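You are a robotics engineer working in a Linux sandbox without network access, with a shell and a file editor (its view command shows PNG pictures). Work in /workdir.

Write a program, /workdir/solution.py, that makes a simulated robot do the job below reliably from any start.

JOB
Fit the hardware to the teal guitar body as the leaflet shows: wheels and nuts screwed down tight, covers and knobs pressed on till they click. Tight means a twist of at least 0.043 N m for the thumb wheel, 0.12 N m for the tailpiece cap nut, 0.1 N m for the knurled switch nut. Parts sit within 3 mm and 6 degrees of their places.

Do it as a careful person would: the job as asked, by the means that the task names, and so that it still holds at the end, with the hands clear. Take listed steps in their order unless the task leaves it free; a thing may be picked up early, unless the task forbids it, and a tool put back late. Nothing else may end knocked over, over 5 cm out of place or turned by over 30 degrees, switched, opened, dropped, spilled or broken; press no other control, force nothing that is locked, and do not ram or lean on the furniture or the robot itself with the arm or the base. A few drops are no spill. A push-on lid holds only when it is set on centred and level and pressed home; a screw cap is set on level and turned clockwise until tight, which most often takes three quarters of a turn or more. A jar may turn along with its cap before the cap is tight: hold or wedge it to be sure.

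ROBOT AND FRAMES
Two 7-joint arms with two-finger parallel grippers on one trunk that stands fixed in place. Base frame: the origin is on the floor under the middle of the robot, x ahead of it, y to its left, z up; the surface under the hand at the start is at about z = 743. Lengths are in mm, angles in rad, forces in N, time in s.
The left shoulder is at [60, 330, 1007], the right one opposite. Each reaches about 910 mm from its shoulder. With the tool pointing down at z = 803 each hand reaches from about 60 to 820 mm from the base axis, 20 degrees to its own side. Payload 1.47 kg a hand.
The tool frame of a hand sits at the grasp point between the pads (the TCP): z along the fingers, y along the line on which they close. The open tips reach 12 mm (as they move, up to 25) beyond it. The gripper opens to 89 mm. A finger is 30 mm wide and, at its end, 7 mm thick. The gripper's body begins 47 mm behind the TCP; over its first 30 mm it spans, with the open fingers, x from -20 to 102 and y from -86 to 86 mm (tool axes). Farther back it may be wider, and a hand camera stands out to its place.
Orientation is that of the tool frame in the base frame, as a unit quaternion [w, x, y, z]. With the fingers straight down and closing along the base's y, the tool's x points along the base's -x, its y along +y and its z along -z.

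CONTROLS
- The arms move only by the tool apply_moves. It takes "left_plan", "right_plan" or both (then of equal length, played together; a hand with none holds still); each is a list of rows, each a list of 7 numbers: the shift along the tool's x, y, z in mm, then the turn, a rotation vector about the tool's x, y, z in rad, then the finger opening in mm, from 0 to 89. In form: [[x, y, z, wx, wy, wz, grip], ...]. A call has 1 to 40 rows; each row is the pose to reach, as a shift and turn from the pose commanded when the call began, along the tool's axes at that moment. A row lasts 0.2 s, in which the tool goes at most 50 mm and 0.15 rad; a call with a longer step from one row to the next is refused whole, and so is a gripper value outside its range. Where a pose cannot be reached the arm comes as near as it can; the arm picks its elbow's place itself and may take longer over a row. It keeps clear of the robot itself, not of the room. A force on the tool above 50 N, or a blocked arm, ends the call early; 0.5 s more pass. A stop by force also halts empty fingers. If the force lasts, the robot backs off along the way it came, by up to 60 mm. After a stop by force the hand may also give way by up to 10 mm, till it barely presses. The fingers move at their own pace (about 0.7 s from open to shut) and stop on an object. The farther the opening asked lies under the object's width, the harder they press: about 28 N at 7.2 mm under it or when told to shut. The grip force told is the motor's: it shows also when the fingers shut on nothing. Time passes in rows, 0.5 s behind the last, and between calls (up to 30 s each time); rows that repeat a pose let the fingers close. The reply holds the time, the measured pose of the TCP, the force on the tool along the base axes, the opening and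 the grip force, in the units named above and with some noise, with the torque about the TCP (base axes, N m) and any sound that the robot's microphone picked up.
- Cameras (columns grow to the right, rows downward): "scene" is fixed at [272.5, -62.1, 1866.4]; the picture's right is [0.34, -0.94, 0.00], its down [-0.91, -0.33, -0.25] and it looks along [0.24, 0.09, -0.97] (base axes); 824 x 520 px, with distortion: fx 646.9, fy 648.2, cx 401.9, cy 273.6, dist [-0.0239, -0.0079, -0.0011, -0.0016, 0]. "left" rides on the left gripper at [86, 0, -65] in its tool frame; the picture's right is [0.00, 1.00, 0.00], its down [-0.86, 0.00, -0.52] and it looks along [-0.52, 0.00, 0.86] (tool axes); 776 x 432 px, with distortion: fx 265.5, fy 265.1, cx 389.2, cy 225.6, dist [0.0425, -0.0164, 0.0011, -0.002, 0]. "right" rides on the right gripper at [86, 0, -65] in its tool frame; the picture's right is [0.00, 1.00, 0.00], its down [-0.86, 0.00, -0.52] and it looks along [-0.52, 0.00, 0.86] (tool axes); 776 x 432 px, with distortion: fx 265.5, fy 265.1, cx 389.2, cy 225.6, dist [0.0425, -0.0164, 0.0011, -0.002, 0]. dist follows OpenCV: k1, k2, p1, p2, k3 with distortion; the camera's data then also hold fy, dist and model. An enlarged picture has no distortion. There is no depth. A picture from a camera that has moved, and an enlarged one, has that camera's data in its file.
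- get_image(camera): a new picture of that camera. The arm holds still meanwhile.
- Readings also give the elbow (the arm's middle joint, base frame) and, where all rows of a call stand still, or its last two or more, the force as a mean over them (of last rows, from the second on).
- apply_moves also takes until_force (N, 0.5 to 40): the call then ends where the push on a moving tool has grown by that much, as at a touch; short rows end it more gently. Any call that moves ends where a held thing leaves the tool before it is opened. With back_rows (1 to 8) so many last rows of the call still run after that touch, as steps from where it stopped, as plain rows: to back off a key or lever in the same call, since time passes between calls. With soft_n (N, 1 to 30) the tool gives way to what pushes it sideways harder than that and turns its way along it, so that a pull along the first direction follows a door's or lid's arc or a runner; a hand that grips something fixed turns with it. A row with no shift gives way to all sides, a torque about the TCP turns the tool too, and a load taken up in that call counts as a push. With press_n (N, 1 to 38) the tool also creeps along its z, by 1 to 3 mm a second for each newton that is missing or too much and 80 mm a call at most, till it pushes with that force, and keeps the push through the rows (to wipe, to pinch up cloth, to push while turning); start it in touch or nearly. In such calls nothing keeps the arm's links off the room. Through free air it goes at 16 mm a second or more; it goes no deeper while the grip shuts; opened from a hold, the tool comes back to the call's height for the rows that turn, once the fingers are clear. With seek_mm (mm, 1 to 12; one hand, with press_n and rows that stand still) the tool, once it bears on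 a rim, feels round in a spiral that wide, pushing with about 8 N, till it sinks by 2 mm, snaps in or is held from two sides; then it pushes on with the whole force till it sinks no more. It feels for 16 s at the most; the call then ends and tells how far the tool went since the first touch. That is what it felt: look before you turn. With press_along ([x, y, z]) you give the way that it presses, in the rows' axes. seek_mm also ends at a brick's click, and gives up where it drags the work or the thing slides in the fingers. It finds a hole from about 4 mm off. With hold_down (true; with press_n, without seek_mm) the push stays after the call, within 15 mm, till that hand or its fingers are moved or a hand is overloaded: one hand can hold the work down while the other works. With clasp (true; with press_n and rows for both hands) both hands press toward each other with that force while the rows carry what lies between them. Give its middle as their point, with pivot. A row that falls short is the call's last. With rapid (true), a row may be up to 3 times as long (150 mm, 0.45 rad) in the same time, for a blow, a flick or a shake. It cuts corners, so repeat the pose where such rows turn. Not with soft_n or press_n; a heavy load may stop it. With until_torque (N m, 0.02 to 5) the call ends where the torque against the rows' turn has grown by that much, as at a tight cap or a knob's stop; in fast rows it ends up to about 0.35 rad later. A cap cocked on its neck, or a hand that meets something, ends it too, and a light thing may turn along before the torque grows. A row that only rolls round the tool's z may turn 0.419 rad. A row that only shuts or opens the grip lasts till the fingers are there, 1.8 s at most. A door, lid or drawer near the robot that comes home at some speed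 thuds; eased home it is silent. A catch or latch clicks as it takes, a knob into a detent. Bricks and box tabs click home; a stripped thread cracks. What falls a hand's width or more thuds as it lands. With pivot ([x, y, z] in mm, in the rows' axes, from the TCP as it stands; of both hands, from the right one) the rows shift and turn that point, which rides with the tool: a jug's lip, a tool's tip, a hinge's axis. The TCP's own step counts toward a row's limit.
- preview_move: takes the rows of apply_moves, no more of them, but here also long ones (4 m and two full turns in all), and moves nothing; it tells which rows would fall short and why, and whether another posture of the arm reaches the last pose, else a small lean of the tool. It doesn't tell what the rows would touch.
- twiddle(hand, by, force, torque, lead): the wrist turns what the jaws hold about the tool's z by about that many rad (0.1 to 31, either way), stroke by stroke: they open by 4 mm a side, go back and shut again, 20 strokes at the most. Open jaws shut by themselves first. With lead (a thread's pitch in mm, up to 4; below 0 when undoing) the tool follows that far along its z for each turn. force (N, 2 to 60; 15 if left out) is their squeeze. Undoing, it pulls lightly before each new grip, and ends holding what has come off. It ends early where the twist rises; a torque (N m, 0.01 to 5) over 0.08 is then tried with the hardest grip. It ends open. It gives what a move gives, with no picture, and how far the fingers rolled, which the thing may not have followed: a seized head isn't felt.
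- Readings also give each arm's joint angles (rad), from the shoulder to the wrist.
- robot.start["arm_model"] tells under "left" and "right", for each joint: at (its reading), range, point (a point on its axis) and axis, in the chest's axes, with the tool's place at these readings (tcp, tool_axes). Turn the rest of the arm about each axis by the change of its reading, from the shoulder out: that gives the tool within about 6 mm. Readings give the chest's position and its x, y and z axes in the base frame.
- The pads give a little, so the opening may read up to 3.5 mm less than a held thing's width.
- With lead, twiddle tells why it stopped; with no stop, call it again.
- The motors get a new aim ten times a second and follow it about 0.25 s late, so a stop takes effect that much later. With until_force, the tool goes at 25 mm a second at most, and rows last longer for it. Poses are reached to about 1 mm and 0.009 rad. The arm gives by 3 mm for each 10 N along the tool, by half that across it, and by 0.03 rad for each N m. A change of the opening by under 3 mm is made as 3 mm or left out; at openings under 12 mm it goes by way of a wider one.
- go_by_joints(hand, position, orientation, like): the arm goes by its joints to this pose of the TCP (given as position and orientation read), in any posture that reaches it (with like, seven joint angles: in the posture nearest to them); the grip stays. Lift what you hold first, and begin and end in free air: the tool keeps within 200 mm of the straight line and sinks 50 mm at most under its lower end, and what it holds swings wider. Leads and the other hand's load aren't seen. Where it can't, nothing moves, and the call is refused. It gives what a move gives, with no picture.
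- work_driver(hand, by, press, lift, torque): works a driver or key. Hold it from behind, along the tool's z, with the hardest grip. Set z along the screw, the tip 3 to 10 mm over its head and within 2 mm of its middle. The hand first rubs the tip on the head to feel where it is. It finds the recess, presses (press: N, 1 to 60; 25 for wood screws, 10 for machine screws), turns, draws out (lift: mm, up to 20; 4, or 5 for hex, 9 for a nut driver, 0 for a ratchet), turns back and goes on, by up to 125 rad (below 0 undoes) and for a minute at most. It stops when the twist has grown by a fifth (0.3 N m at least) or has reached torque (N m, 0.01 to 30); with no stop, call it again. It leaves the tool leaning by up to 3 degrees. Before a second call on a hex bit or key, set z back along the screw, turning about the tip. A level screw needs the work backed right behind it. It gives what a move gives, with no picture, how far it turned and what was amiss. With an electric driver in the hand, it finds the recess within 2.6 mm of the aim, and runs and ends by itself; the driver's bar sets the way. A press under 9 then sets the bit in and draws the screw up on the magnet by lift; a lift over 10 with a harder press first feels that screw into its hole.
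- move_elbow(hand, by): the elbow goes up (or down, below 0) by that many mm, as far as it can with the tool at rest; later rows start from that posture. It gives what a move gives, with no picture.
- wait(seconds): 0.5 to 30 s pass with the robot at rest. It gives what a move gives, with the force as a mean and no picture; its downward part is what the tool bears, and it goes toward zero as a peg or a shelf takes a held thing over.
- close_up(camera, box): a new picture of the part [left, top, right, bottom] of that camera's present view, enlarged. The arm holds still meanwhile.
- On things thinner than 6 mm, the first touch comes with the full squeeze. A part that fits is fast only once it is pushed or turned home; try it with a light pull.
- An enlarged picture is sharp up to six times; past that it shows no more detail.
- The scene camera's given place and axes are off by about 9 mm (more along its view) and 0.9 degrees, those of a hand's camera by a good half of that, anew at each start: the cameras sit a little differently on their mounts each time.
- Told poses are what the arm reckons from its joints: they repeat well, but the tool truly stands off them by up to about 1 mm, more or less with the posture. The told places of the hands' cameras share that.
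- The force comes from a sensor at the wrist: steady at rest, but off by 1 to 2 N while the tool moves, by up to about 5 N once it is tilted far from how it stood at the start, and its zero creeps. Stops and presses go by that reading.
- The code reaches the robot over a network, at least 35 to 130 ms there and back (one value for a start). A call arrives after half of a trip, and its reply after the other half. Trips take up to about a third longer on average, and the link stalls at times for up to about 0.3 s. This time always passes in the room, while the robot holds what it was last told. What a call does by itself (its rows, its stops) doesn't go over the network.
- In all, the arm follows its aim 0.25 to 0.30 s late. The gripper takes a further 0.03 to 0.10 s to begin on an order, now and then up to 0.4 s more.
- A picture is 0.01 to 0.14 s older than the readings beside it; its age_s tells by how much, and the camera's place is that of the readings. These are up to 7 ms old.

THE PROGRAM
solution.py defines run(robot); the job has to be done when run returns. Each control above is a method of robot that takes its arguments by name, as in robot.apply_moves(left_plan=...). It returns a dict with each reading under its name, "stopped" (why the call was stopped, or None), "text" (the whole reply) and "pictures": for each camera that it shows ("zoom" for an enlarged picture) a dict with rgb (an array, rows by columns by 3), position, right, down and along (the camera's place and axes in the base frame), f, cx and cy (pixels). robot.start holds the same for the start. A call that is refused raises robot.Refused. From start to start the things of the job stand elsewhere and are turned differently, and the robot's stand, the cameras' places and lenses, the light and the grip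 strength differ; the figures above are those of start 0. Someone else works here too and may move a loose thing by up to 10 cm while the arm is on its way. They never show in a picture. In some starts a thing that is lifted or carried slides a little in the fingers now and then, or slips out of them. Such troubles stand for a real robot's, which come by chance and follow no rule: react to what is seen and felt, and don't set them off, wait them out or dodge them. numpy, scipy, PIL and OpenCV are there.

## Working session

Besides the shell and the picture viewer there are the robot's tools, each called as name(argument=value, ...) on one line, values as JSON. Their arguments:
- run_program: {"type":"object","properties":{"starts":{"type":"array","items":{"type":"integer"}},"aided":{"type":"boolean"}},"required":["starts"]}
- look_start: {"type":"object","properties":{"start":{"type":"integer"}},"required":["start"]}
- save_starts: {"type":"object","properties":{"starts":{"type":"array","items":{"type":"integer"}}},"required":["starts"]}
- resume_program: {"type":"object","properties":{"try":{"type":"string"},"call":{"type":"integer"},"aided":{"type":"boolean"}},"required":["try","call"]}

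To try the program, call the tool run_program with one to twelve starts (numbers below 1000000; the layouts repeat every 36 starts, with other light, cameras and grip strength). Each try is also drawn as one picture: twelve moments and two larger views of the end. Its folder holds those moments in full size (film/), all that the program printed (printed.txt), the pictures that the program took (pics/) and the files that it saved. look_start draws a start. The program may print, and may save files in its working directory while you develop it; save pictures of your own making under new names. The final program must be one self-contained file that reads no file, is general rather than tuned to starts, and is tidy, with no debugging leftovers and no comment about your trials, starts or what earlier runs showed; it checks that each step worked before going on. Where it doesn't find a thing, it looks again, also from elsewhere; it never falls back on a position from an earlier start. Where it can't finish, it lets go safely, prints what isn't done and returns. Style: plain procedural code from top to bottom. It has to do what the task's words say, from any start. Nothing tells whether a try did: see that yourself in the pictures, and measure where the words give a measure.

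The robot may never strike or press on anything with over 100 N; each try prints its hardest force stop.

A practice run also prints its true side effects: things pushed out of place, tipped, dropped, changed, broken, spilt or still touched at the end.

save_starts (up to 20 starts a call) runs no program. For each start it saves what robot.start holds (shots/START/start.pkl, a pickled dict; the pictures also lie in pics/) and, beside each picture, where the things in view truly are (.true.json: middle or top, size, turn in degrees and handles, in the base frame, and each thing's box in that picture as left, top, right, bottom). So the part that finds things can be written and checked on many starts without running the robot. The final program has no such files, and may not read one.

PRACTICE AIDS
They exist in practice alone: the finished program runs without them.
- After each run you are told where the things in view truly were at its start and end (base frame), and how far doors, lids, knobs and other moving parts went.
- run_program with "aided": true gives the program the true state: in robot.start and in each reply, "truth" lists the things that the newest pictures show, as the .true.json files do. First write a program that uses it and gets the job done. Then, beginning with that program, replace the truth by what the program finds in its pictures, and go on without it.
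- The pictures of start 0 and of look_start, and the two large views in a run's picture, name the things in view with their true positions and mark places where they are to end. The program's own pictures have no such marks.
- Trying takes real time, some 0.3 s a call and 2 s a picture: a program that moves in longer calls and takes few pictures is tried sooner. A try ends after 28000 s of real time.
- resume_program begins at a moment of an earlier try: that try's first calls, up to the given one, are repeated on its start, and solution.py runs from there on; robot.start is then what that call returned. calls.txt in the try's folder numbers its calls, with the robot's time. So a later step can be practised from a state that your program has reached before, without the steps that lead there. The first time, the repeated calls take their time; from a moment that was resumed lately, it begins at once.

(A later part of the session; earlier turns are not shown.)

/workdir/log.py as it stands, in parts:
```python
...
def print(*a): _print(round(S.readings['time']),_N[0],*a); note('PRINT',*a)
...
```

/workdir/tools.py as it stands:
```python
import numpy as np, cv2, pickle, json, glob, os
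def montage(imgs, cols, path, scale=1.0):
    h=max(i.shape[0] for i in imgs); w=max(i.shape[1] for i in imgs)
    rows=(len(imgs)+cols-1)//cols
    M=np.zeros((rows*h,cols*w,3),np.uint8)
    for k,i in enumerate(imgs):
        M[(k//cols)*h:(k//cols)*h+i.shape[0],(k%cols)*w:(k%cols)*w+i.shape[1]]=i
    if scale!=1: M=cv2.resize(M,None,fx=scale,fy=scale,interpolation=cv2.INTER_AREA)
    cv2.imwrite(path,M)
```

```bash
cd /workdir && cat p5.py p6.py | tail -n +421; cat p7.py p9.py
```

```text
            if (cost := strain(hand, shifted(T, height * UP), 50)) is not None:
                goals.append((cost + 10 * height, shifted(T, (height + 10) * UP)))
    travel(hand, [T for _, T in sorted(goals, key=lambda goal: goal[0])[:16]], below=10)
    for _ in range(2):
        lower(hand, 12)
    check_hold(hand)
    T = S.tool[hand] @ middle
    if abs(lean[2, 1]) > 0.1:
        rise(hand, 3)  # the lower finger sinks as it opens
    let_go(hand)
    move(hand, S.aimed[hand] @ frame((0, 0, -40)), step=8)
    S.loose.append(new_part(PARTS[part.kind].upright, level((*T[:2, 3], S.body[2, 3]), yaw_of(T)), part.clearness))


# ---------------------------------------------------------------- seating a part

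def note_shift(hand, T, least):
    """If this arm finds the body that far from where it lay, it has been moved, and that holds for both arms."""
    change = inv(S.body_by[hand]) @ T
    if norm(change[:2, 3]) + 100 * abs(yaw_of(change)) > least:
        S.body_by = {one: B @ level((*change[:2, 3], 0), yaw_of(change)) for one, B in S.body_by.items()}


def see_body(hand):
    """Correct the body's pose, as this arm reckons it, from a wide picture. Tells whether it lies about where it lay."""
    view, shape, found = look(hand), body_shape(), []
    view.blockers += held_solids(hand)
    for reaches in ((3, 2, 1.5, 1, 0.8), (8, 6, 5, 4, 3, 2, 1.5, 1, 0.8)):
        T = fit([view], shape, S.body_by[hand], (3, 3, 0.4, 0.001, 0.001, 0.02), reaches)
        found.append((agreement(view, shape, T)[0], T))
    share, T = max(found, key=lambda one: one[0])
    S.body_share = share
    S.body = T if share > 0.45 else S.body_by[hand]
    note_shift(hand, S.body, 2.5)
    return share > 0.45


def follow_body(hand):
    """Look for the body from high above, in case it has been moved."""
    note_shift(hand, find_body(hand), 4)
    S.body = S.body_by[hand]


def held_solids(hand):
    part = S.held[hand]
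    if part is None:
        return []
    size = PARTS[part.kind]
    hull = loft(footprint(part.kind, 0.8), [(1, -0.8), (1, size.height + 0.5)], spacing=99)
    return carried(hull, S.tool[hand] @ S.in_hand[hand]).solids


def see_in_hand(hand, view):
    """Correct the held part's pose in the fingers. It may have slid or tipped between the pads."""
    kind = S.held[hand].kind
    shape, spin = PARTS[kind].shape, 1e-4 if is_round(kind) else 0.02
    expected = view.tool @ S.in_hand[hand]
    T = fit([view], shape, expected, (2, 0.6, 0.4, 0.01, 0.03, spin), (1.2, 1, 0.8, 0.6, 0.5, 0.4))
    share = agreement(view, shape, T)[0]
    if share < 0.55 or apart(T, expected) > 1.2:
        found = [(share, T)]
        for z in (0, -3, -6, 3):
            nearby = np.array([expected @ frame((x, 0, z), (0, tip, 0)) for x in np.arange(-12, 12.1, 0.4)
                               for tip in np.arange(-0.4, 0.41, 0.05)])
            T = fit([view], shape, best_of(view, shape, nearby, 2), (3, 0.6, 3, 0.03, 0.1, spin), (1.2, 1, 0.8, 0.6, 0.5, 0.4))
            found.append((agreement(view, shape, T)[0], T))
        share, T = max(found, key=lambda one: one[0])
    S.last_share = share
    if share < 0.45:
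        raise Setback(f"the {kind} does not sit in the fingers as it should")
    S.in_hand[hand] = inv(view.tool) @ T


def aim(hand, step):
    """Measure the held part and its seat in one close-up."""
    check_hold(hand)
    seat = S.body @ level((*step.at, 0), yaw_of(inv(S.body) @ S.tool[hand] @ S.in_hand[hand]))
    view = look(hand, np.r_[corners_of(step.kind, S.tool[hand] @ S.in_hand[hand], 5), corners_of(step.kind, seat, 3)])
    see_in_hand(hand, view)
    view.blockers += held_solids(hand)
    S.body = fit([view], body_shape(), S.body, (0.6, 0.6, 0.1, 2e-4, 2e-4, 2e-4), (1, 0.8, 0.6, 0.5))


def over_seat(hand, step, turn, z, off=(0, 0)):
    """The tool pose that holds the part's underside z above the body at its seat."""
    return S.body @ level((*np.add(step.at, off), z), turn) @ inv(S.in_hand[hand])


def held_height(hand):
    return apply(inv(S.body), (S.tool[hand] @ S.in_hand[hand])[:3, 3])[2]


def bring(hand, step):
    """Carry the part to above its seat. Tells how it is turned there."""
    for attempt in range(2):
        turns = [turn for _, turn in seat_turns(hand, step, S.in_hand[hand], widened(obstacle_map(), 2))][:10]
        turn = turns[travel(hand, [over_seat(hand, step, turn, step.entry + 12) for turn in turns])]
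        check_hold(hand)
        if see_body(hand) or attempt:
            return turn
        follow_body(hand)


def ease_down(hand, step):
    """Lower the part on its seat and give way where the seat guides it. Tells whether the seat has taken it."""
    points, heights = gripper_points(GRIPS[step.kind].width + 8), obstacle_map()
    free, stalls = force_on(hand), 0
    for _ in range(7):
        before = held_height(hand)
        touched = lower(hand, min(before - step.home + 2, headroom(heights, S.tool[hand], points) - 0.5), force=3.5)
        check_hold(hand)
        stalls += before - held_height(hand) < 0.8
        if not touched or stalls > (held_height(hand) > step.taken) or held_height(hand) < step.home + 0.7:
            break
        sideways = (force_on(hand) - free) * (1, 1, 0)
        if norm(sideways) > 2:
            move(hand, shifted(S.aimed[hand], 0.25 * sideways), until_force=10)
    return held_height(hand) < step.taken


def catch_thread(hand):
    """Give the held part a little turn clockwise and try it with a light pull. Tells whether the thread holds it."""
    start = S.aimed[hand]
    axis = frame((start @ S.in_hand[hand])[:3, 3])
    turns = [axis @ frame((0, 0, -0.5), -angle * UP) @ inv(axis) @ start for angle in np.arange(1, 6) * 0.12]
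    play(hand, turns + turns[-1:], until_force=12)
    before = force_on(hand)
    rise(hand, 2.5)
    check_hold(hand)
    return force_on(hand)[2] < min(before[2], 0) - 2


NUDGES = [(0, 0), (0, 0), (0.5, 0), (-0.5, 0), (0, 0.5), (0, -0.5), (0.9, 0), (-0.9, 0)]


def seat(hand, step):
    """Set the held part on its seat, press it till it clicks if it is of that sort, and let go."""
    turn = bring(hand, step)
    aim(hand, step)
    for nudge in NUDGES:
        settle_on(hand, over_seat(hand, step, turn, step.entry + 4), within=1.5)
        aim(hand, step)
        settle_on(hand, over_seat(hand, step, turn, step.entry + 1.5, nudge), within=0.4)
        if ease_down(hand, step) and (not step.thread or catch_thread(hand)):
            break
        rise(hand, step.entry + 4 - held_height(hand), step=3)
    else:
        raise Setback(f"the {step.kind} does not go on")
    if step.clicks:
        press(hand, (15, 25))
    let_go(hand)
    rise(hand, 35)


def press(hand, forces):
    """Press straight down, harder and harder, till a click is heard."""
    start, clicks = S.tool[hand], S.clicks
    for force in forces:
        reply = play(hand, [S.aimed[hand]] * 6, press_n=force, press_along=[float(k) for k in -S.aimed[hand][2, :3]])
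        if S.clicks > clicks or reply["stopped"] or start[2, 3] - S.tool[hand][2, 3] > 12:
            break


# ---------------------------------------------------------------- checking and making fast

def hand_over(step, z, opening):
    """Bring a hand upright over the seat, its finger tips z above the body. Tells which hand.

    Screwing swings the elbow about, so it falls to the right hand, which is far from the wall.
    """
    for hand in ("right", "left") if step.thread else sorted(HANDS, key=lambda one: S.tool[one][2, 3]):
        place = apply(S.body, (*step.at, z + tip_reach(opening)))
        goals = [pointing_down(place, yaw_of(S.body) + turn) for turn in turns_of(step.kind)]
        goals = [T for T in goals if strain(hand, shifted(T, -z * UP), z) is not None]
        goals.sort(key=lambda T: strain(hand, T, 0) + 3 * abs(wrap(yaw_of(T) - yaw_of(S.tool[hand]))))
        if goals:
            use(hand)
            try:
                travel(hand, goals[:8], opening=opening)
            except NoWay:
                continue
            return hand
    raise Setback(f"no hand gets over the seat of the {step.kind}")


def inspect(step):
    """Look at a seat. Tells the hand, and the part's pose on the body if the part is on that seat."""
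    size = PARTS[step.kind]
    for attempt in range(2):
        hand = hand_over(step, max(step.entry, step.taken + size.height) + 15, min(size.width + 30, 89))
        if see_body(hand) or attempt:
            break
        follow_body(hand)
    seat_pose = S.body @ frame((*step.at, step.home))
    view = look(hand, np.r_[corners_of(step.kind, seat_pose, 8), corners_of(step.kind, shifted(seat_pose, 10 * UP), 8)])
    view.blockers += carried(body_shape(), S.body).solids
    found = []
    for rise in np.arange(0, min(step.entry, step.taken + 6) - step.home + 0.1, 1.5):
        spin = 1e-4 if is_round(step.kind) else 0.02
        T = fit([view], size.shape, seat_pose @ frame(rise * UP), (0.15, 0.15, 2, 0.03, 0.03, spin), (1.2, 1, 0.8, 0.6, 0.5, 0.4))
        found.append((agreement(view, size.shape, T)[0], T))
    share, T = max(found, key=lambda one: one[0])
    S.last_share = share
    return hand, inv(S.body) @ T if share > (0.4 if step.kind in FAINT else 0.61) else None


def is_home(step, T):
    return T is not None and abs(T[2, 3] - step.home) < 2.2 and tilt_of(T) < 0.1


def upright_at(step, z, heading):
    """The tool pose upright over the seat, with the TCP z above the body."""
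    return pointing_down(apply(S.body, (*step.at, z)), heading)


def screw(hand, step, T):
    """Turn the part that sits on its thread at T till it is tight. Tells whether the twist rose as asked."""
    grip, thread, z = GRIPS[step.kind], step.thread, T[2, 3]
    opening, heading, above_top = round(grip.width + 8, 1), yaw_of(S.aimed[hand]), PARTS[step.kind].height + 2

    def grip_at(z):
        return upright_at(step, max(z + grip.low, thread.floor) + tip_reach(grip.width), heading)

    S.opening[hand] = opening
    settle_on(hand, shifted(grip_at(z), above_top * UP))
    if lower(hand, above_top) and S.tool[hand][2, 3] > grip_at(z)[2, 3] + 1.5:
        raise Setback(f"a finger met something beside the {step.kind}")
    for _ in range(thread.turns + 2):
        reply = call("twiddle", hand=hand, by=2 * np.pi, force=15, torque=thread.torque, lead=thread.lead)
        S.aimed[hand], gripped = S.tool[hand], abs(width(hand) - opening - 1) < 3.5
        tight = gripped and "rose to the torque" in reply["text"]
        if tight or reply["stopped"] or not gripped:
            break
        z = max(step.home, z - thread.lead)
        settle_on(hand, grip_at(z), within=1.0)
    rise(hand, 35)
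    return tight


def push_home(hand, step, T):
    """Press on the part that sits on its seat at T with the tips of the shut fingers."""
    S.opening[hand] = 12
    top = T[2, 3] + PARTS[step.kind].height + tip_reach(12)
    settle_on(hand, upright_at(step, top + 5, yaw_of(S.aimed[hand])))
    if lower(hand, 10):
        press(hand, (15, 25, 34))
    rise(hand, 35)


# ---------------------------------------------------------------- the job

def begin(robot):
    start = robot.start
    S.robot, S.readings, S.arm_model = robot, start, start["arm_model"]
    S.chest = frame(start["chest position"], turn_of(np.transpose(start["chest axes"])))
    S.tool = {hand: tool_in(start, hand) for hand in HANDS}
    S.aimed = dict(S.tool)
    S.opening = {hand: 89 for hand in HANDS}
    S.held = {hand: None for hand in HANDS}
    S.in_hand = {}
    S.lens = {hand: view_of(start["pictures"][hand]) for hand in HANDS}
    S.mount = {hand: inv(S.tool[hand]) @ S.lens[hand].told for hand in HANDS}
    S.body = S.mat = S.board = S.leaflet = None
    S.body_by = {}  # the arms reckon places a little differently
    S.clearest = {}
    S.wall, S.wall_seen = SHOULDER["left"][1] + 150, False
    S.loose, S.fitted = [], []
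    S.fallen, S.missed = set(), set()  # kinds of which a part may have fallen, or was looked for in vain
    S.lost_at = (550, 200)
    S.clicks = 0


def first_view(hand):
    start = S.robot.start
    return hand_view(hand, start["pictures"][hand], tool_in(start, hand), start[hand + "_grip_width"])


def get_bearings():
    """Find the body, calibrate both hand cameras on it, and find the parts and what stands around."""
    S.body = body_in(first_view("right"))
    for hand in ("right", "left"):
        for attempt in range(3):
            try:
                if S.body is None or attempt:
                    use(hand)
                    S.body = find_body(hand)
                calibrate(hand)
                break
            except Setback as why:
                print(why)
        else:
            raise Stuck(f"the {hand} camera cannot be calibrated on the guitar body")
        note_surroundings(first_view(hand))
        search([(x, y, 1010) for x, y in VIEWPOINTS[hand]], lambda: False)
    search(MORE_VIEWPOINTS, all_found)


def holder():
    return next((hand for hand in HANDS if S.held[hand] is not None), None)


def draw_back():
    """After a setback: note a part that has left the fingers, and lift the working hand clear."""
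    hand = min(HANDS, key=lambda one: S.tool[one][2, 3])
    if S.held[hand] is not None:
        pause(hand)
        try:
            check_hold(hand)
        except Setback as why:
            print(why)
    room = headroom(widened(obstacle_map(), 10), S.tool[hand], carried_points(hand, S.opening[hand]))
    if room < 10:
        rise(hand, min(10 - room, 50), step=5)


def take_upright(step):
    """Take a part for this step; one that has fallen over is stood up first. Tells with which hand."""
    for _ in range(6):
        hand = holder() or take(find(step.kind), step)
        if is_upright(S.held[hand].kind):
            return hand
        lay_aside(hand)
    raise Setback(f"the {step.kind} does not stay upright")


def fit_part(step):
    """Do one step of the leaflet; after a setback, look how things stand and go on from there."""
    S.clicks, clumsy, maybe_seated = 0, 0, False
    for attempt in range(16):
        try:
            if attempt:
                draw_back()
            if clumsy >= 2 and holder():
                lay_aside(holder())
                clumsy = 0
            hand, T = inspect(step) if maybe_seated and not holder() else (None, None)
            if T is None:
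                hand = take_upright(step)
                S.clicks, maybe_seated = 0, True
                seat(hand, step)
                hand, T = inspect(step)
            if T is None:
                S.fallen.add(step.kind)
                raise Setback(f"the {step.kind} is not on its seat")
            if step.thread:
                if not screw(hand, step, T):
                    raise Setback(f"the {step.kind} is not tight yet")
                hand, T = inspect(step)
            elif step.clicks and not S.clicks:
                push_home(hand, step, T)
                hand, T = inspect(step)
            if not is_home(step, T):
                raise Setback(f"the {step.kind} is not home")
            S.fitted.append(new_part(step.kind, None, 1, level((*step.at, step.home), np.pi * round(yaw_of(T) / np.pi))))
            return
        except Setback as why:
            print(why)
            clumsy += holder() is not None
    raise Stuck(f"the {step.kind} could not be fitted")


def clear_away():
    """Lay down what is held, and take both hands away from the work."""
    for action in (draw_back, lambda: holder() and lay_aside(holder()), lambda: park("right"), lambda: park("left")):
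        try:
            action()
        except Setback as why:
            print(why)


def run(robot):
    begin(robot)
    try:
        get_bearings()
        for step in STEPS:
            fit_part(step)
        print("All the hardware is fitted.")
    except Stuck as why:
        print(f"Stopped: {why}. Not fitted: {', '.join(step.kind for step in STEPS[len(S.fitted):])}.")
    clear_away()
```

```bash
cd /workdir && cat log.py inj.py e17.py ld.py ds.py; cat t34.py; cat t14.py; cat t31.py
```

```text
import pickle as _pk, time as _tm, inspect as _ins, sys as _sys
LOG=[]; _N=[0]; _TR=[None]; _F=open('trace.txt','w')
def fmt(T): return f"{np.round(T[:3,3],2).tolist()} {np.round(turn_of(T),3).tolist()}"
_print=print
def note(*a): _print(*a,file=_F,flush=True)
def _where():
    f=_sys._getframe(2); out=[]
    while f and len(out)<4:
        if f.f_code.co_name not in('run','_run','_w','fit_part','resume','go','play','move','<module>','_run_code','_run_module_as_main'): out.append(f.f_code.co_name)
        f=f.f_back
    return '<'.join(out)
_call=call
def call(control,**a):
    try: r=_call(control,**a)
    except Exception as e: note('REFUSED',control,e); raise
    _N[0]+=1; w=_where()
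    if r.get('truth') is not None: _TR[0]=r['truth']
    for k,p in (r.get('pictures') or {}).items():
        if control=='close_up' and 'survey' in w and not (KEEP_ALL or S.fallen): continue
        p=dict(p); p['rgb']=cv2.imencode('.png',p['rgb'])[1]; p['hand']=a.get('camera'); p['tag']=w; p['n']=_N[0]; p['mount']=S.mount[a['camera']].copy() if a.get('camera') in S.mount else None
        p['r']={k:v for k,v in S.readings.items() if k not in('pictures','text','arm_model','truth')}; p['truth']=r.get('truth'); p['S']=_pk.dumps(_state()); LOG.append(p)
    h=a.get('hand') or a.get('camera') or ('left' if 'left_plan' in a else 'right')
    if control in('get_image','close_up'):
        if not (control=='close_up' and 'survey' in w): note(_N[0],control,h,w)
    else:
        extra=' | '.join(l for l in r['text'].split('\n') if not l.startswith(('left','right','chest','time','hardest','stops so')))
        note(_N[0],r['time'],control[:7],h[0],w,r[h+'_position'],'F',r[h+'_wrist_force'],'M',r[h+'_wrist_torque'],'w',r[h+'_grip_width'],'hd',round(yaw_of(S.tool[h]),2),'j3/7',r[h+'_joint angles'][2],r[h+'_joint angles'][6],'gap',round(wall_gap(*arm_at('left',joint_angles('left'))[:2])),extra.replace('the force on the tool changed by as much as was asked; the commanded pose now lies on the row\'s line, as far along as the tool got','TOUCH'))
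    return r
KEEP_ALL=False
def _state():
    d={k:v for k,v in S.__dict__.items() if k not in('robot','readings','lens')}
    d['lens']={h:Bag(f=v.f,centre=v.centre,size=v.size) for h,v in S.lens.items()}
    d['readings']={k:v for k,v in S.readings.items() if k not in('pictures','text','arm_model','truth')}
    return d
def checkpoint(tag):
    note('CHECKPOINT',tag,_N[0]); _pk.dump(_state(),open(f'state_{_N[0]}.pkl','wb'))
def restore(robot,path,n):
    S.__dict__.update(_pk.load(open(f'/workdir/{path}/state_{n}.pkl','rb'))); S.robot=robot; _N[0]=n; S.__dict__.setdefault('fallen',set()); S.__dict__.setdefault('missed',set()); S.__dict__.setdefault('clearest',{})
def dump(): _pk.dump(LOG,open('log.pkl','wb'))
def _trace(name,after):
    f=globals()[name]
    def _w(*a,**k):
        r=f(*a,**k); note('   >',name,after(r,*a,**k)); return r
    globals()[name]=_w
_trace('see_again',lambda r,h,p,rad:f'{p.kind} change {r:.2f} clear {p.clearness:.2f} {fmt(p.pose)}')
_trace('see_body',lambda r,h:f'{r} {S.body_share:.2f} {fmt(S.body)}')
_trace('aim',lambda r,h,st:f'share {S.last_share:.2f} hand {fmt(S.in_hand[h]@FINGERS_DOWN)} body {fmt(S.body)} part-on-body {fmt(inv(S.body)@S.tool[h]@S.in_hand[h])}')
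_trace('ease_down',lambda r,h,st:f'{r} {fmt(inv(S.body)@S.tool[h]@S.in_hand[h])}')
_trace('catch_thread',lambda r,h:f'{r}')
_trace('approach',lambda r,p,st:f'{p.kind} {r[0]} cost {r[1].cost:.0f} pitch {r[1].pitch} opening {r[1].opening} {fmt(p.pose)}')
_trace('inspect',lambda r,st:f'{st.kind} share {S.last_share:.2f} {None if r[1] is None else fmt(r[1])} TRUTH '+str([(t['name'][-6:],t['centre'],t.get('yaw'),t.get('tilt'),t.get('foot_top_z')) for t in (_TR[0] or []) if st.kind.split()[-1] in t['name'] and norm(np.array(t['centre'][:2])-apply(S.body,(*st.at,0))[:2])<20]))
_run=run
def print(*a): _print(round(S.readings['time']),_N[0],*a); note('PRINT',*a)
_fit_part=fit_part
def fit_part(step):
    checkpoint(f'{len(S.fitted)} {step.kind}'); _fit_part(step); dump()
def resume(robot,path,n,last=16):
    restore(robot,path,n)
    try:
        for step in STEPS[len(S.fitted):last]: fit_part(step)
    except Stuck as why: print('STUCK',why)
    clear_away()
def run(robot):
    try: (go if 'go' in globals() else _run)(robot)
    except Exception as e:
        import traceback; note(traceback.format_exc()); _print('CRASH',repr(e)[:150],[(f.name,f.lineno) for f in traceback.extract_tb(e.__traceback__)][-4:])
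    finally: dump()

import random as _rd
INJECT=[0.0]; _R=_rd.Random(0); DROPS=[]
_call2=call
def call(control,**a):
    hand='left' if 'left_plan' in a else 'right'
    f=_sys._getframe(1); names=[]
    while f: names.append(f.f_code.co_name); f=f.f_back
    if control=='apply_moves' and S.held[hand] is not None and 'travel' in names and 'bring' in names and len(a[hand+'_plan'])>4 and _R.random()<INJECT[0]:
        plan=a[hand+'_plan']; k=_R.randrange(0,len(plan)-2); g=plan[0][6]; kind=S.held[hand].kind
        plan=[list(r) for r in plan[:k+3]]
        for r in plan[k:]: r[6]=g+14
        before={i:t for i,t in enumerate(S.robot.get_image(camera='scene')['truth'])}
        _call2(control,**{hand+'_plan':plan}); r=dict(_call2(control,**{hand+'_plan':[[0,0,0,0,0,0,g]]*3})); r['stopped']='injected slip'
        S.readings=r; S.robot.wait(seconds=2); _N[0]+=2
        note('INJECTED',kind,k,len(a[hand+'_plan']),fmt(S.tool[hand])); DROPS.append((kind,S.tool[hand][:3,3].copy()))
        return r
    return _call2(control,**a)
def go(robot):
    begin(robot)
    try:
        get_bearings(); INJECT[0]=1; _R.seed(int(S.loose[0].pose[0,3]*10)); out=[]
        for step in STEPS:
            try:
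                if not loose(step.kind): continue
                hand=take(loose(step.kind)[0],step)
                for _ in range(2): call('get_image',camera=hand); break
                prev=_TR[0]; p0=S.tool[hand][:3,3].copy()
                try: bring(hand,step)
                except Setback: pass
                S.held[hand]=None; p=S.tool[hand][:3,3].copy(); rise(hand,120,step=40)
                call('get_image',camera='scene'); tr=list(_TR[0]); call('get_image',camera=hand); tr+=_TR[0]
                known=[q.pose[:2,3] for q in S.loose]
                c=[t for t in tr if step.kind.split()[-1] in t['name'] and all(norm(np.array(t['centre'][:2])-k)>6 for k in known)]
                if not c: note('DROP',step.kind,'unseen'); continue
                t=min(c,key=lambda t:norm(np.array(t['centre'][:2])-p[:2]))
                note('DROP',step.kind,'tilt',t['tilt'],'dist',round(norm(np.array(t['centre'][:2])-p[:2])),'z',t['foot_top_z'],'from',np.round(p),'at',t['centre'],'body',np.round(apply(inv(S.body),t['centre'])))
                S.loose.append(new_part('gold knob' if is_small(step.kind) else 'pickup',level((*t['centre'][:2],t['foot_top_z'][1]-PARTS['gold knob' if is_small(step.kind) else 'pickup'].height),np.radians(t['yaw'])),-1))
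            except Setback as why:
                note('SETBACK',why); draw_back()
                if holder(): let_go(holder())
    except Stuck as why: print('STUCK',why)
    INJECT[0]=0; clear_away()
for f in ('p1','p2','p3','p4','p5','p6','p7','p9','dv'): exec(open(f+'.py').read())
def load(run):
    return {p['n']:p for p in pickle.load(open(f'runs/{run}/log.pkl','rb'))}
def get(L,n):
    p=dict(L[n]); S.fallen=set(); S.missed=set(); S.__dict__.update(pickle.loads(p['S'])); p['rgb']=cv2.imdecode(p['rgb'],1); h=p['hand']
    if h=='scene': return view_of(p),h
    return hand_view(h,p,S.tool[h],width(h)),h
def fmt(T): return f"{np.round(T[:3,3],2).tolist()} {np.round(turn_of(T),3).tolist()}"
# dataset of close-ups of loose parts: (run, tag, state, picture, hand, tool, opening, truths)
import glob, json
from PIL import Image
NAMES={'saddle bridge':'saddle bridge','tailpiece':'tailpiece','switch ring':'switch ring','soapbar pickup':'pickup','knurled switch nut':'switch nut','soapbar cover':'cover','thumb wheel':'thumb wheel','tailpiece cap nut':'cap nut','gold knob':'gold knob','black knob':'black knob'}
def centre_ray(v,z):
    c=v.camera; ray=c[:3,:3]@np.r_[(v.size/2-v.centre)/v.f,1]; return c[:3,3]+ray*(z-c[2,3])/ray[2]
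def survey_views(run,wide=False):
    L=load(run); k=min(n for n in L if 'see_again' in L[n]['tag']); truths={}
    for n in L:
        if n<k:
            for t in L[n]['truth'] or []: truths[(t['name'],*np.round(np.array(t['centre'])/8))]=t
    m0={}
    for n in L:
        if n<=k and L[n]['hand'] in HANDS: v,h=get(L,n); m0[h]=inv(v.tool)@view_of({**L[n],'rgb':v.rgb}).told
    get(L,k); S.clearest={}
    if not wide:
        for _,v,_ in survey_views(run,True): note_surroundings(v)
    S.loose=[]; hand=None; cal=[L[n]['position'] for n in L if 'calibrate' in L[n]['tag']]
    for f in sorted(glob.glob(f'runs/{run}/pics/*.json'),key=lambda f:int(f.split('/')[-1].split('_')[0]))[3:]:
        p=json.load(open(f))
        if norm(np.subtract(p['position'],L[k]['position']))<.5: break
        if 'zoom' not in f: hand=f.split('_')[-1][:-5]
        if hand is None or any(norm(np.subtract(p['position'],c))<.5 for c in cal) or ('zoom' in f)==wide: continue
        p['rgb']=np.array(Image.open(f[:-4]+'png').convert('RGB')); told=frame(p['position'],turn_of(np.c_[p['right'],p['down'],p['along']]))
        yield f.split('/')[-1],hand_view(hand,p,told@inv(m0[hand]),89),list(truths.values())
def again_views(run):
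    L=load(run)
    for n,p in L.items():
        if 'see_again' in p['tag']:
            v,h=get(L,n); yield n,v,p['truth']
def target(v,truths,within=22):
    best=None
    for t in truths:
        d=norm(centre_ray(v,t['centre'][2])-t['centre'])
        if d<within and (best is None or d<best[0]): best=(d,t)
    return None if best is None else best[1]
def true_pose(t):
    kind=NAMES[t['name']]; return kind,level((*t['centre'][:2],t['centre'][2]-PARTS[kind].height/2),np.radians(t['yaw'])+(np.pi/2 if kind in('saddle bridge','tailpiece','pickup','cover') else 0))
exec(open('ld.py').read()); exec(open('ds.py').read())
L=load('031_start19'); V={}
for n in (491,493,502,505,507,516,519): V[n],h=get(L,n)
T0=frame((494.7,132.4,742.8),(0,0,-1.33)); kind='cap nut on its side'
def setup(R=8.4,Z=10,r=7.8,top=13,bore=4.3):
    TUMBLERS['cap nut']=(joined(turned([(R,0),(R,Z)]),turned([(r,Z),(r,top)],rims=(1,))),bore); add_way_to_lie('cap nut','side'); return PARTS[kind].shape
def ev(**k):
    m=setup(**k); out=[]
    for T1 in (T0,T0@level((0,0,0),np.pi)):
        G=[[V[n] for n in (491,493,505,507,519)],[V[502],V[516]]]
        Ts=[fit(g,m,T1,(3,3,2,.1,.1,.1),(2,1.5,1,.8,.6,.5,.4)) for g in G]
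        out.append([round(agreement(v,m,T)[0],2) for g,T in zip(G,Ts) for v in g])
        if T1 is T0: best=Ts
    print(k,out,round(np.mean(out[0]),3)); return m,best
for k in (dict(r=7.5),dict(r=8.1),dict(Z=9.5),dict(Z=10.5),dict(top=12.5),dict(top=13.5),dict(bore=4),dict(bore=4.6),dict(R=8.2),dict(R=8.6)): ev(**k)
m,Ts=ev(); print(fmt(Ts[0]))
cv2.imwrite('tmp/a.png',np.hstack([draw(V[n],m,Ts[0])[:,190:586] for n in (491,493,507,519)]))
exec(open('ld.py').read())
ims=[]
for a in sys.argv[1:]:
    run,ns=a.split(':'); L=load(run)
    for n in map(int,ns.split(',')):
        v,h=get(L,n); ims.append(lite(v.rgb)); cv2.putText(ims[-1],f'{run} {n}',(5,20),0,.6,(0,255,255),1)
        for t in L[n]['truth'] or []:
            if t['tilt']>3: print(run,n,t['name'],t['centre'],t['yaw'],t['tilt'],t['foot_top_z'])
if len(ims)%2: ims.append(0*ims[0])
cv2.imwrite('tmp/a.png',np.vstack([np.hstack(ims[i:i+2]) for i in range(0,len(ims),2)]))
exec(open('ld.py').read())
run=sys.argv[1]; L=load(run)
for n in map(int,sys.argv[2:]):
    k=max(i for i in L if i<=n); get(L,k); step=STEPS[len(S.fitted)]
    print(n,k,L[k]['tag'],'truth',[(t['name'],t['centre'],t['tilt'],t['yaw']) for t in L[k]['truth'] or [] if step.kind.split()[-1] in t['name']])
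    for part in S.loose:
        line=f'   {part.kind} {part.clearness:.2f} {fmt(part.pose)}'
        if PARTS[part.kind].upright==step.kind:
            o={h:grasps(h,part,step) for h in HANDS}; line+=str({h:(len(g),round(g[0].cost),g[0].pitch) if g else None for h,g in o.items()})
        print(line)
```

```bash
cd /workdir && cat dv.py; ls runs | tail -30; python -c "import sys; print(sys.version)"; OMP_NUM_THREADS=1 python t34.py
```

```text
import pickle, time, sys
from tools import montage
def lite(rgb): return (255*(rgb[:,:,::-1]/255.)**.7).astype(np.uint8).copy()
def draw(v,m,T,img=None,col=(0,255,0)):
    img=lite(v.rgb) if img is None else img
    for u in project(v,apply(T,seen_edges(v,m,T)[:,:3])): cv2.circle(img,(int(u[0]*8),int(u[1]*8)),7,col,-1,cv2.LINE_AA,3)
    return img
def tool_of(r,h):
    w,x,y,z=r[h+'_orientation']; return frame(r[h+'_position'],Rotation.from_quat([x,y,z,w]).as_rotvec())
027_start3
027_start4
027_start5
027_start6
027_start7
027_start8
027_start9
028_start2
029_start2
029_start3
029_start4
029_start5
030_start13
030_start14
030_start15
030_start16
030_start17
030_start18
031_start0
031_start11
031_start13
031_start14
031_start15
031_start16
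031_start17
031_start18
031_start19
031_start5
031_start6
031_start8
3.13.15 (main, Aug  5 2026, 12:25:43) [GCC 15.3.0]
{'r': 7.5} [[0.85, 0.62, 0.79, 0.86, 0.85, 0.85, 0.82], [0.66, 0.69, 0.36, 0.55, 0.76, 0.64, 0.65]] 0.806
{'r': 8.1} [[0.64, 0.83, 0.81, 0.85, 0.54, 0.95, 0.88], [0.69, 0.51, 0.68, 0.78, 0.83, 0.77, 0.63]] 0.786
{'Z': 9.5} [[0.86, 0.72, 0.68, 0.81, 0.8, 0.9, 0.92], [0.57, 0.69, 0.38, 0.56, 0.75, 0.77, 0.62]] 0.813
{'Z': 10.5} [[0.77, 0.57, 0.71, 0.84, 0.83, 0.8, 0.81], [0.69, 0.64, 0.39, 0.53, 0.66, 0.77, 0.72]] 0.761
{'top': 12.5} [[0.57, 0.84, 0.78, 0.9, 0.51, 0.83, 0.8], [0.42, 0.57, 0.42, 0.64, 0.57, 0.68, 0.77]] 0.747
{'top': 13.5} [[0.67, 0.78, 0.81, 0.84, 0.59, 0.94, 0.88], [0.58, 0.47, 0.55, 0.59, 0.47, 0.72, 0.58]] 0.787
{'bore': 4} [[0.72, 0.85, 0.73, 0.8, 0.65, 0.8, 0.79], [0.58, 0.65, 0.36, 0.52, 0.69, 0.75, 0.64]] 0.763
{'bore': 4.6} [[0.73, 0.68, 0.71, 0.8, 0.62, 0.84, 0.81], [0.58, 0.65, 0.36, 0.52, 0.69, 0.75, 0.64]] 0.741
{'R': 8.2} [[0.67, 0.59, 0.66, 0.77, 0.76, 0.84, 0.81], [0.68, 0.67, 0.39, 0.48, 0.7, 0.72, 0.62]] 0.729
{'R': 8.6} [[0.76, 0.75, 0.77, 0.85, 0.68, 0.83, 0.82], [0.67, 0.71, 0.51, 0.56, 0.74, 0.61, 0.62]] 0.78
{} [[0.7, 0.85, 0.79, 0.9, 0.67, 0.89, 0.84], [0.58, 0.65, 0.36, 0.52, 0.69, 0.75, 0.64]] 0.806
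[494.71, 132.57, 743.56] [0.013, 0.008, -1.33]
```

View /workdir/tmp/a.png

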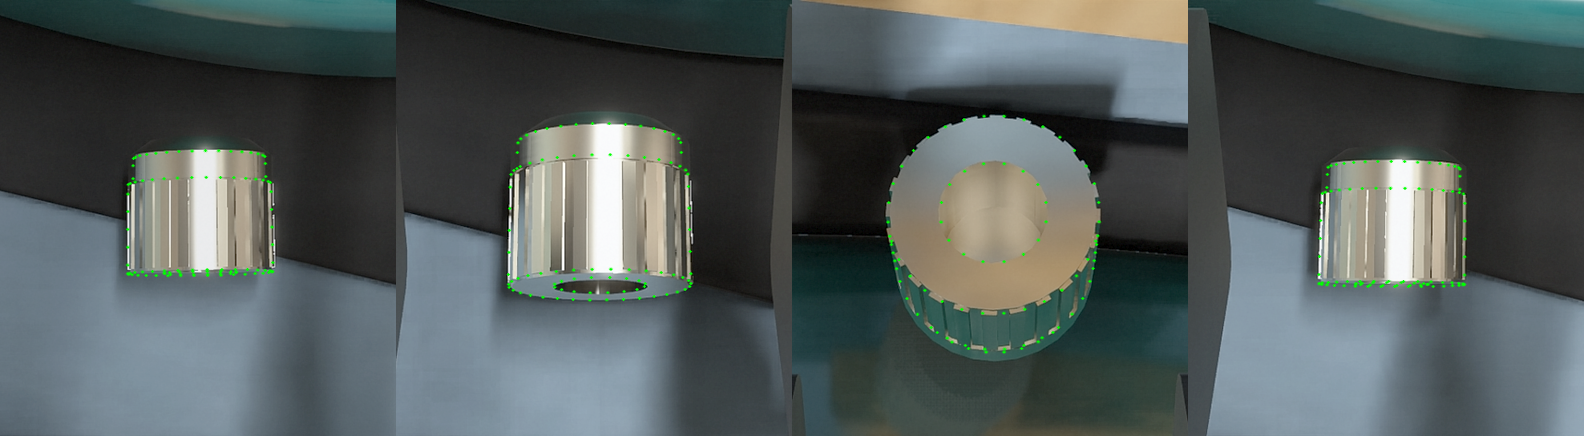

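```bash
cd /workdir && grep -h "^DROP" runs/03*/trace.txt runs/029*/trace.txt | awk '{k=$2; i=3; while($i!="tilt" && $i!="unseen"){k=k" "$i; i++}; t=($i=="unseen")?"?":int($(i+1)); a[k]=a[k]" "t} END{for(k in a) print k":"a[k]}'; grep -h "slipped\|not on its seat" runs/031*/printed.txt runs/027*/printed.txt | cut -d' ' -f3- | sort | uniq -c; diff old2/p1.py p1.py
```

```text
tailpiece: 0 10 0 0 0 0
pickup: 0 0 0 0 6 0 0 0 0
cap nut: 0 0 0 0 0 0 0 88 180
thumb wheel: 0 0 57 0 152 0 0 0 0 90 0 180
switch nut: 0 0 0
gold knob: 0 0 85 0 180 85 90 0 39 0 0 85
switch ring: 0 0 0 0 0
black knob: 180 0 0 5 180 85 7 0 85 0 0 0
cover: 0 0 25 0 8 177 0
saddle bridge: 31 0 7 0
      4 the cap nut has slipped out of the fingers
      1 the cover has slipped out of the fingers
      2 the gold knob has slipped out of the fingers
      2 the pickup has slipped out of the fingers
      1 the switch nut has slipped out of the fingers
      2 the tailpiece is not on its seat
      1 the thumb wheel has slipped out of the fingers
229c229
< # A part that has fallen may lie on its side or on its head. Each such way to lie is a kind of its own.
---
> # A small part that has fallen may lie on its side or on its head. Each such way to lie is a kind of its own.
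231,240c231,236
< UNDERSIDES = {  # as they look with the part on its head, with z from the underside
<     "thumb wheel": joined(turned([(4.5, -3), (4.5, 0)]), hole(2.2, 0)),
<     "saddle bridge": joined(hole(2.57, 0, (-37, 0)), hole(2.57, 0, (37, 0))),
<     "tailpiece": joined(hole(4.65, 0, (-41, 0)), hole(4.65, 0, (41, 0))),
<     "cap nut": hole(4.3, 0),
<     "switch nut": hole(6.3, 0),
<     "pickup": block(85, 35, -8, 0),
<     "cover": mark(oblong(82, 31.2, 3), 0),
<     "gold knob": hole(3.2, 0),
<     "black knob": hole(3.2, 0),
---
> TUMBLERS = {  # their whole shape, and the radius of the hole in their underside
>     "thumb wheel": (joined(PARTS["thumb wheel"].shape, turned([(4.5, 0), (4.5, 3)], rims=(0,))), 2.2),
>     "cap nut": (joined(turned([(8.4, 0), (8.4, 10)]), turned([(7.8, 10), (7.8, 13)], rims=(1,))), 4.3),
>     "switch nut": (turned([(9.55, 0), (9.55, 6.1)]), 6.3),
>     "gold knob": (KNOB, 3.2),
>     "black knob": (KNOB, 3.2),
245,246c241,242
<     """On its side, a round part has its top toward +x, a long one toward +y."""
<     part = PARTS[kind]
---
>     """On its side, a part has its top toward +x."""
>     part, (shape, bore) = PARTS[kind], TUMBLERS[kind]
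248,250c244,245
<         size, rest = (part.length, part.width, part.height), shifted(OVERTURNED, part.height * UP)
<     elif part.length == part.width:
<         size, rest = (part.height, part.width, part.width), frame((-part.height / 2, 0, part.width / 2), (0, np.pi / 2, 0))
---
>         length, height, face = part.width, part.height, part.height - 3 * (kind == "thumb wheel")
>         rest = shifted(OVERTURNED, part.height * UP)
252,253c247,249
<         size, rest = (part.length, part.height, part.width), frame((0, -part.height / 2, part.width / 2), (-np.pi / 2, 0, 0))
<     shape = carried(joined(part.shape, carried(UNDERSIDES[kind], OVERTURNED)), rest)
---
>         length, height, face = part.height, part.width, part.width / 2
>         rest = frame((-part.height / 2, 0, part.width / 2), (0, np.pi / 2, 0))
>     shape = carried(joined(shape, carried(hole(bore, 0), OVERTURNED)), rest)
255,256c251
<     face = size[2] / 2 if on == "side" and size[0] < 50 else size[2] - 3 * (kind == "thumb wheel")
<     PARTS[f"{kind} on its {on}"] = Bag(length=size[0], width=size[1], height=size[2], face=face, shape=shape,
---
>     PARTS[f"{kind} on its {on}"] = Bag(length=length, width=part.width, height=height, face=face, shape=shape,
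258,259c253
<     GRIPS[f"{kind} on its {on}"] = Bag(width=size[1] if on == "side" and size[0] > 50 else GRIPS[kind].width,
<                                        low=max(0.5, face - (8 if size[0] < 50 else 5)), high=face - 2)
---
>     GRIPS[f"{kind} on its {on}"] = Bag(width=GRIPS[kind].width, low=max(0.5, face - 8), high=face - 2)
264c258
< for name in UNDERSIDES:
---
> for name in TUMBLERS:
```

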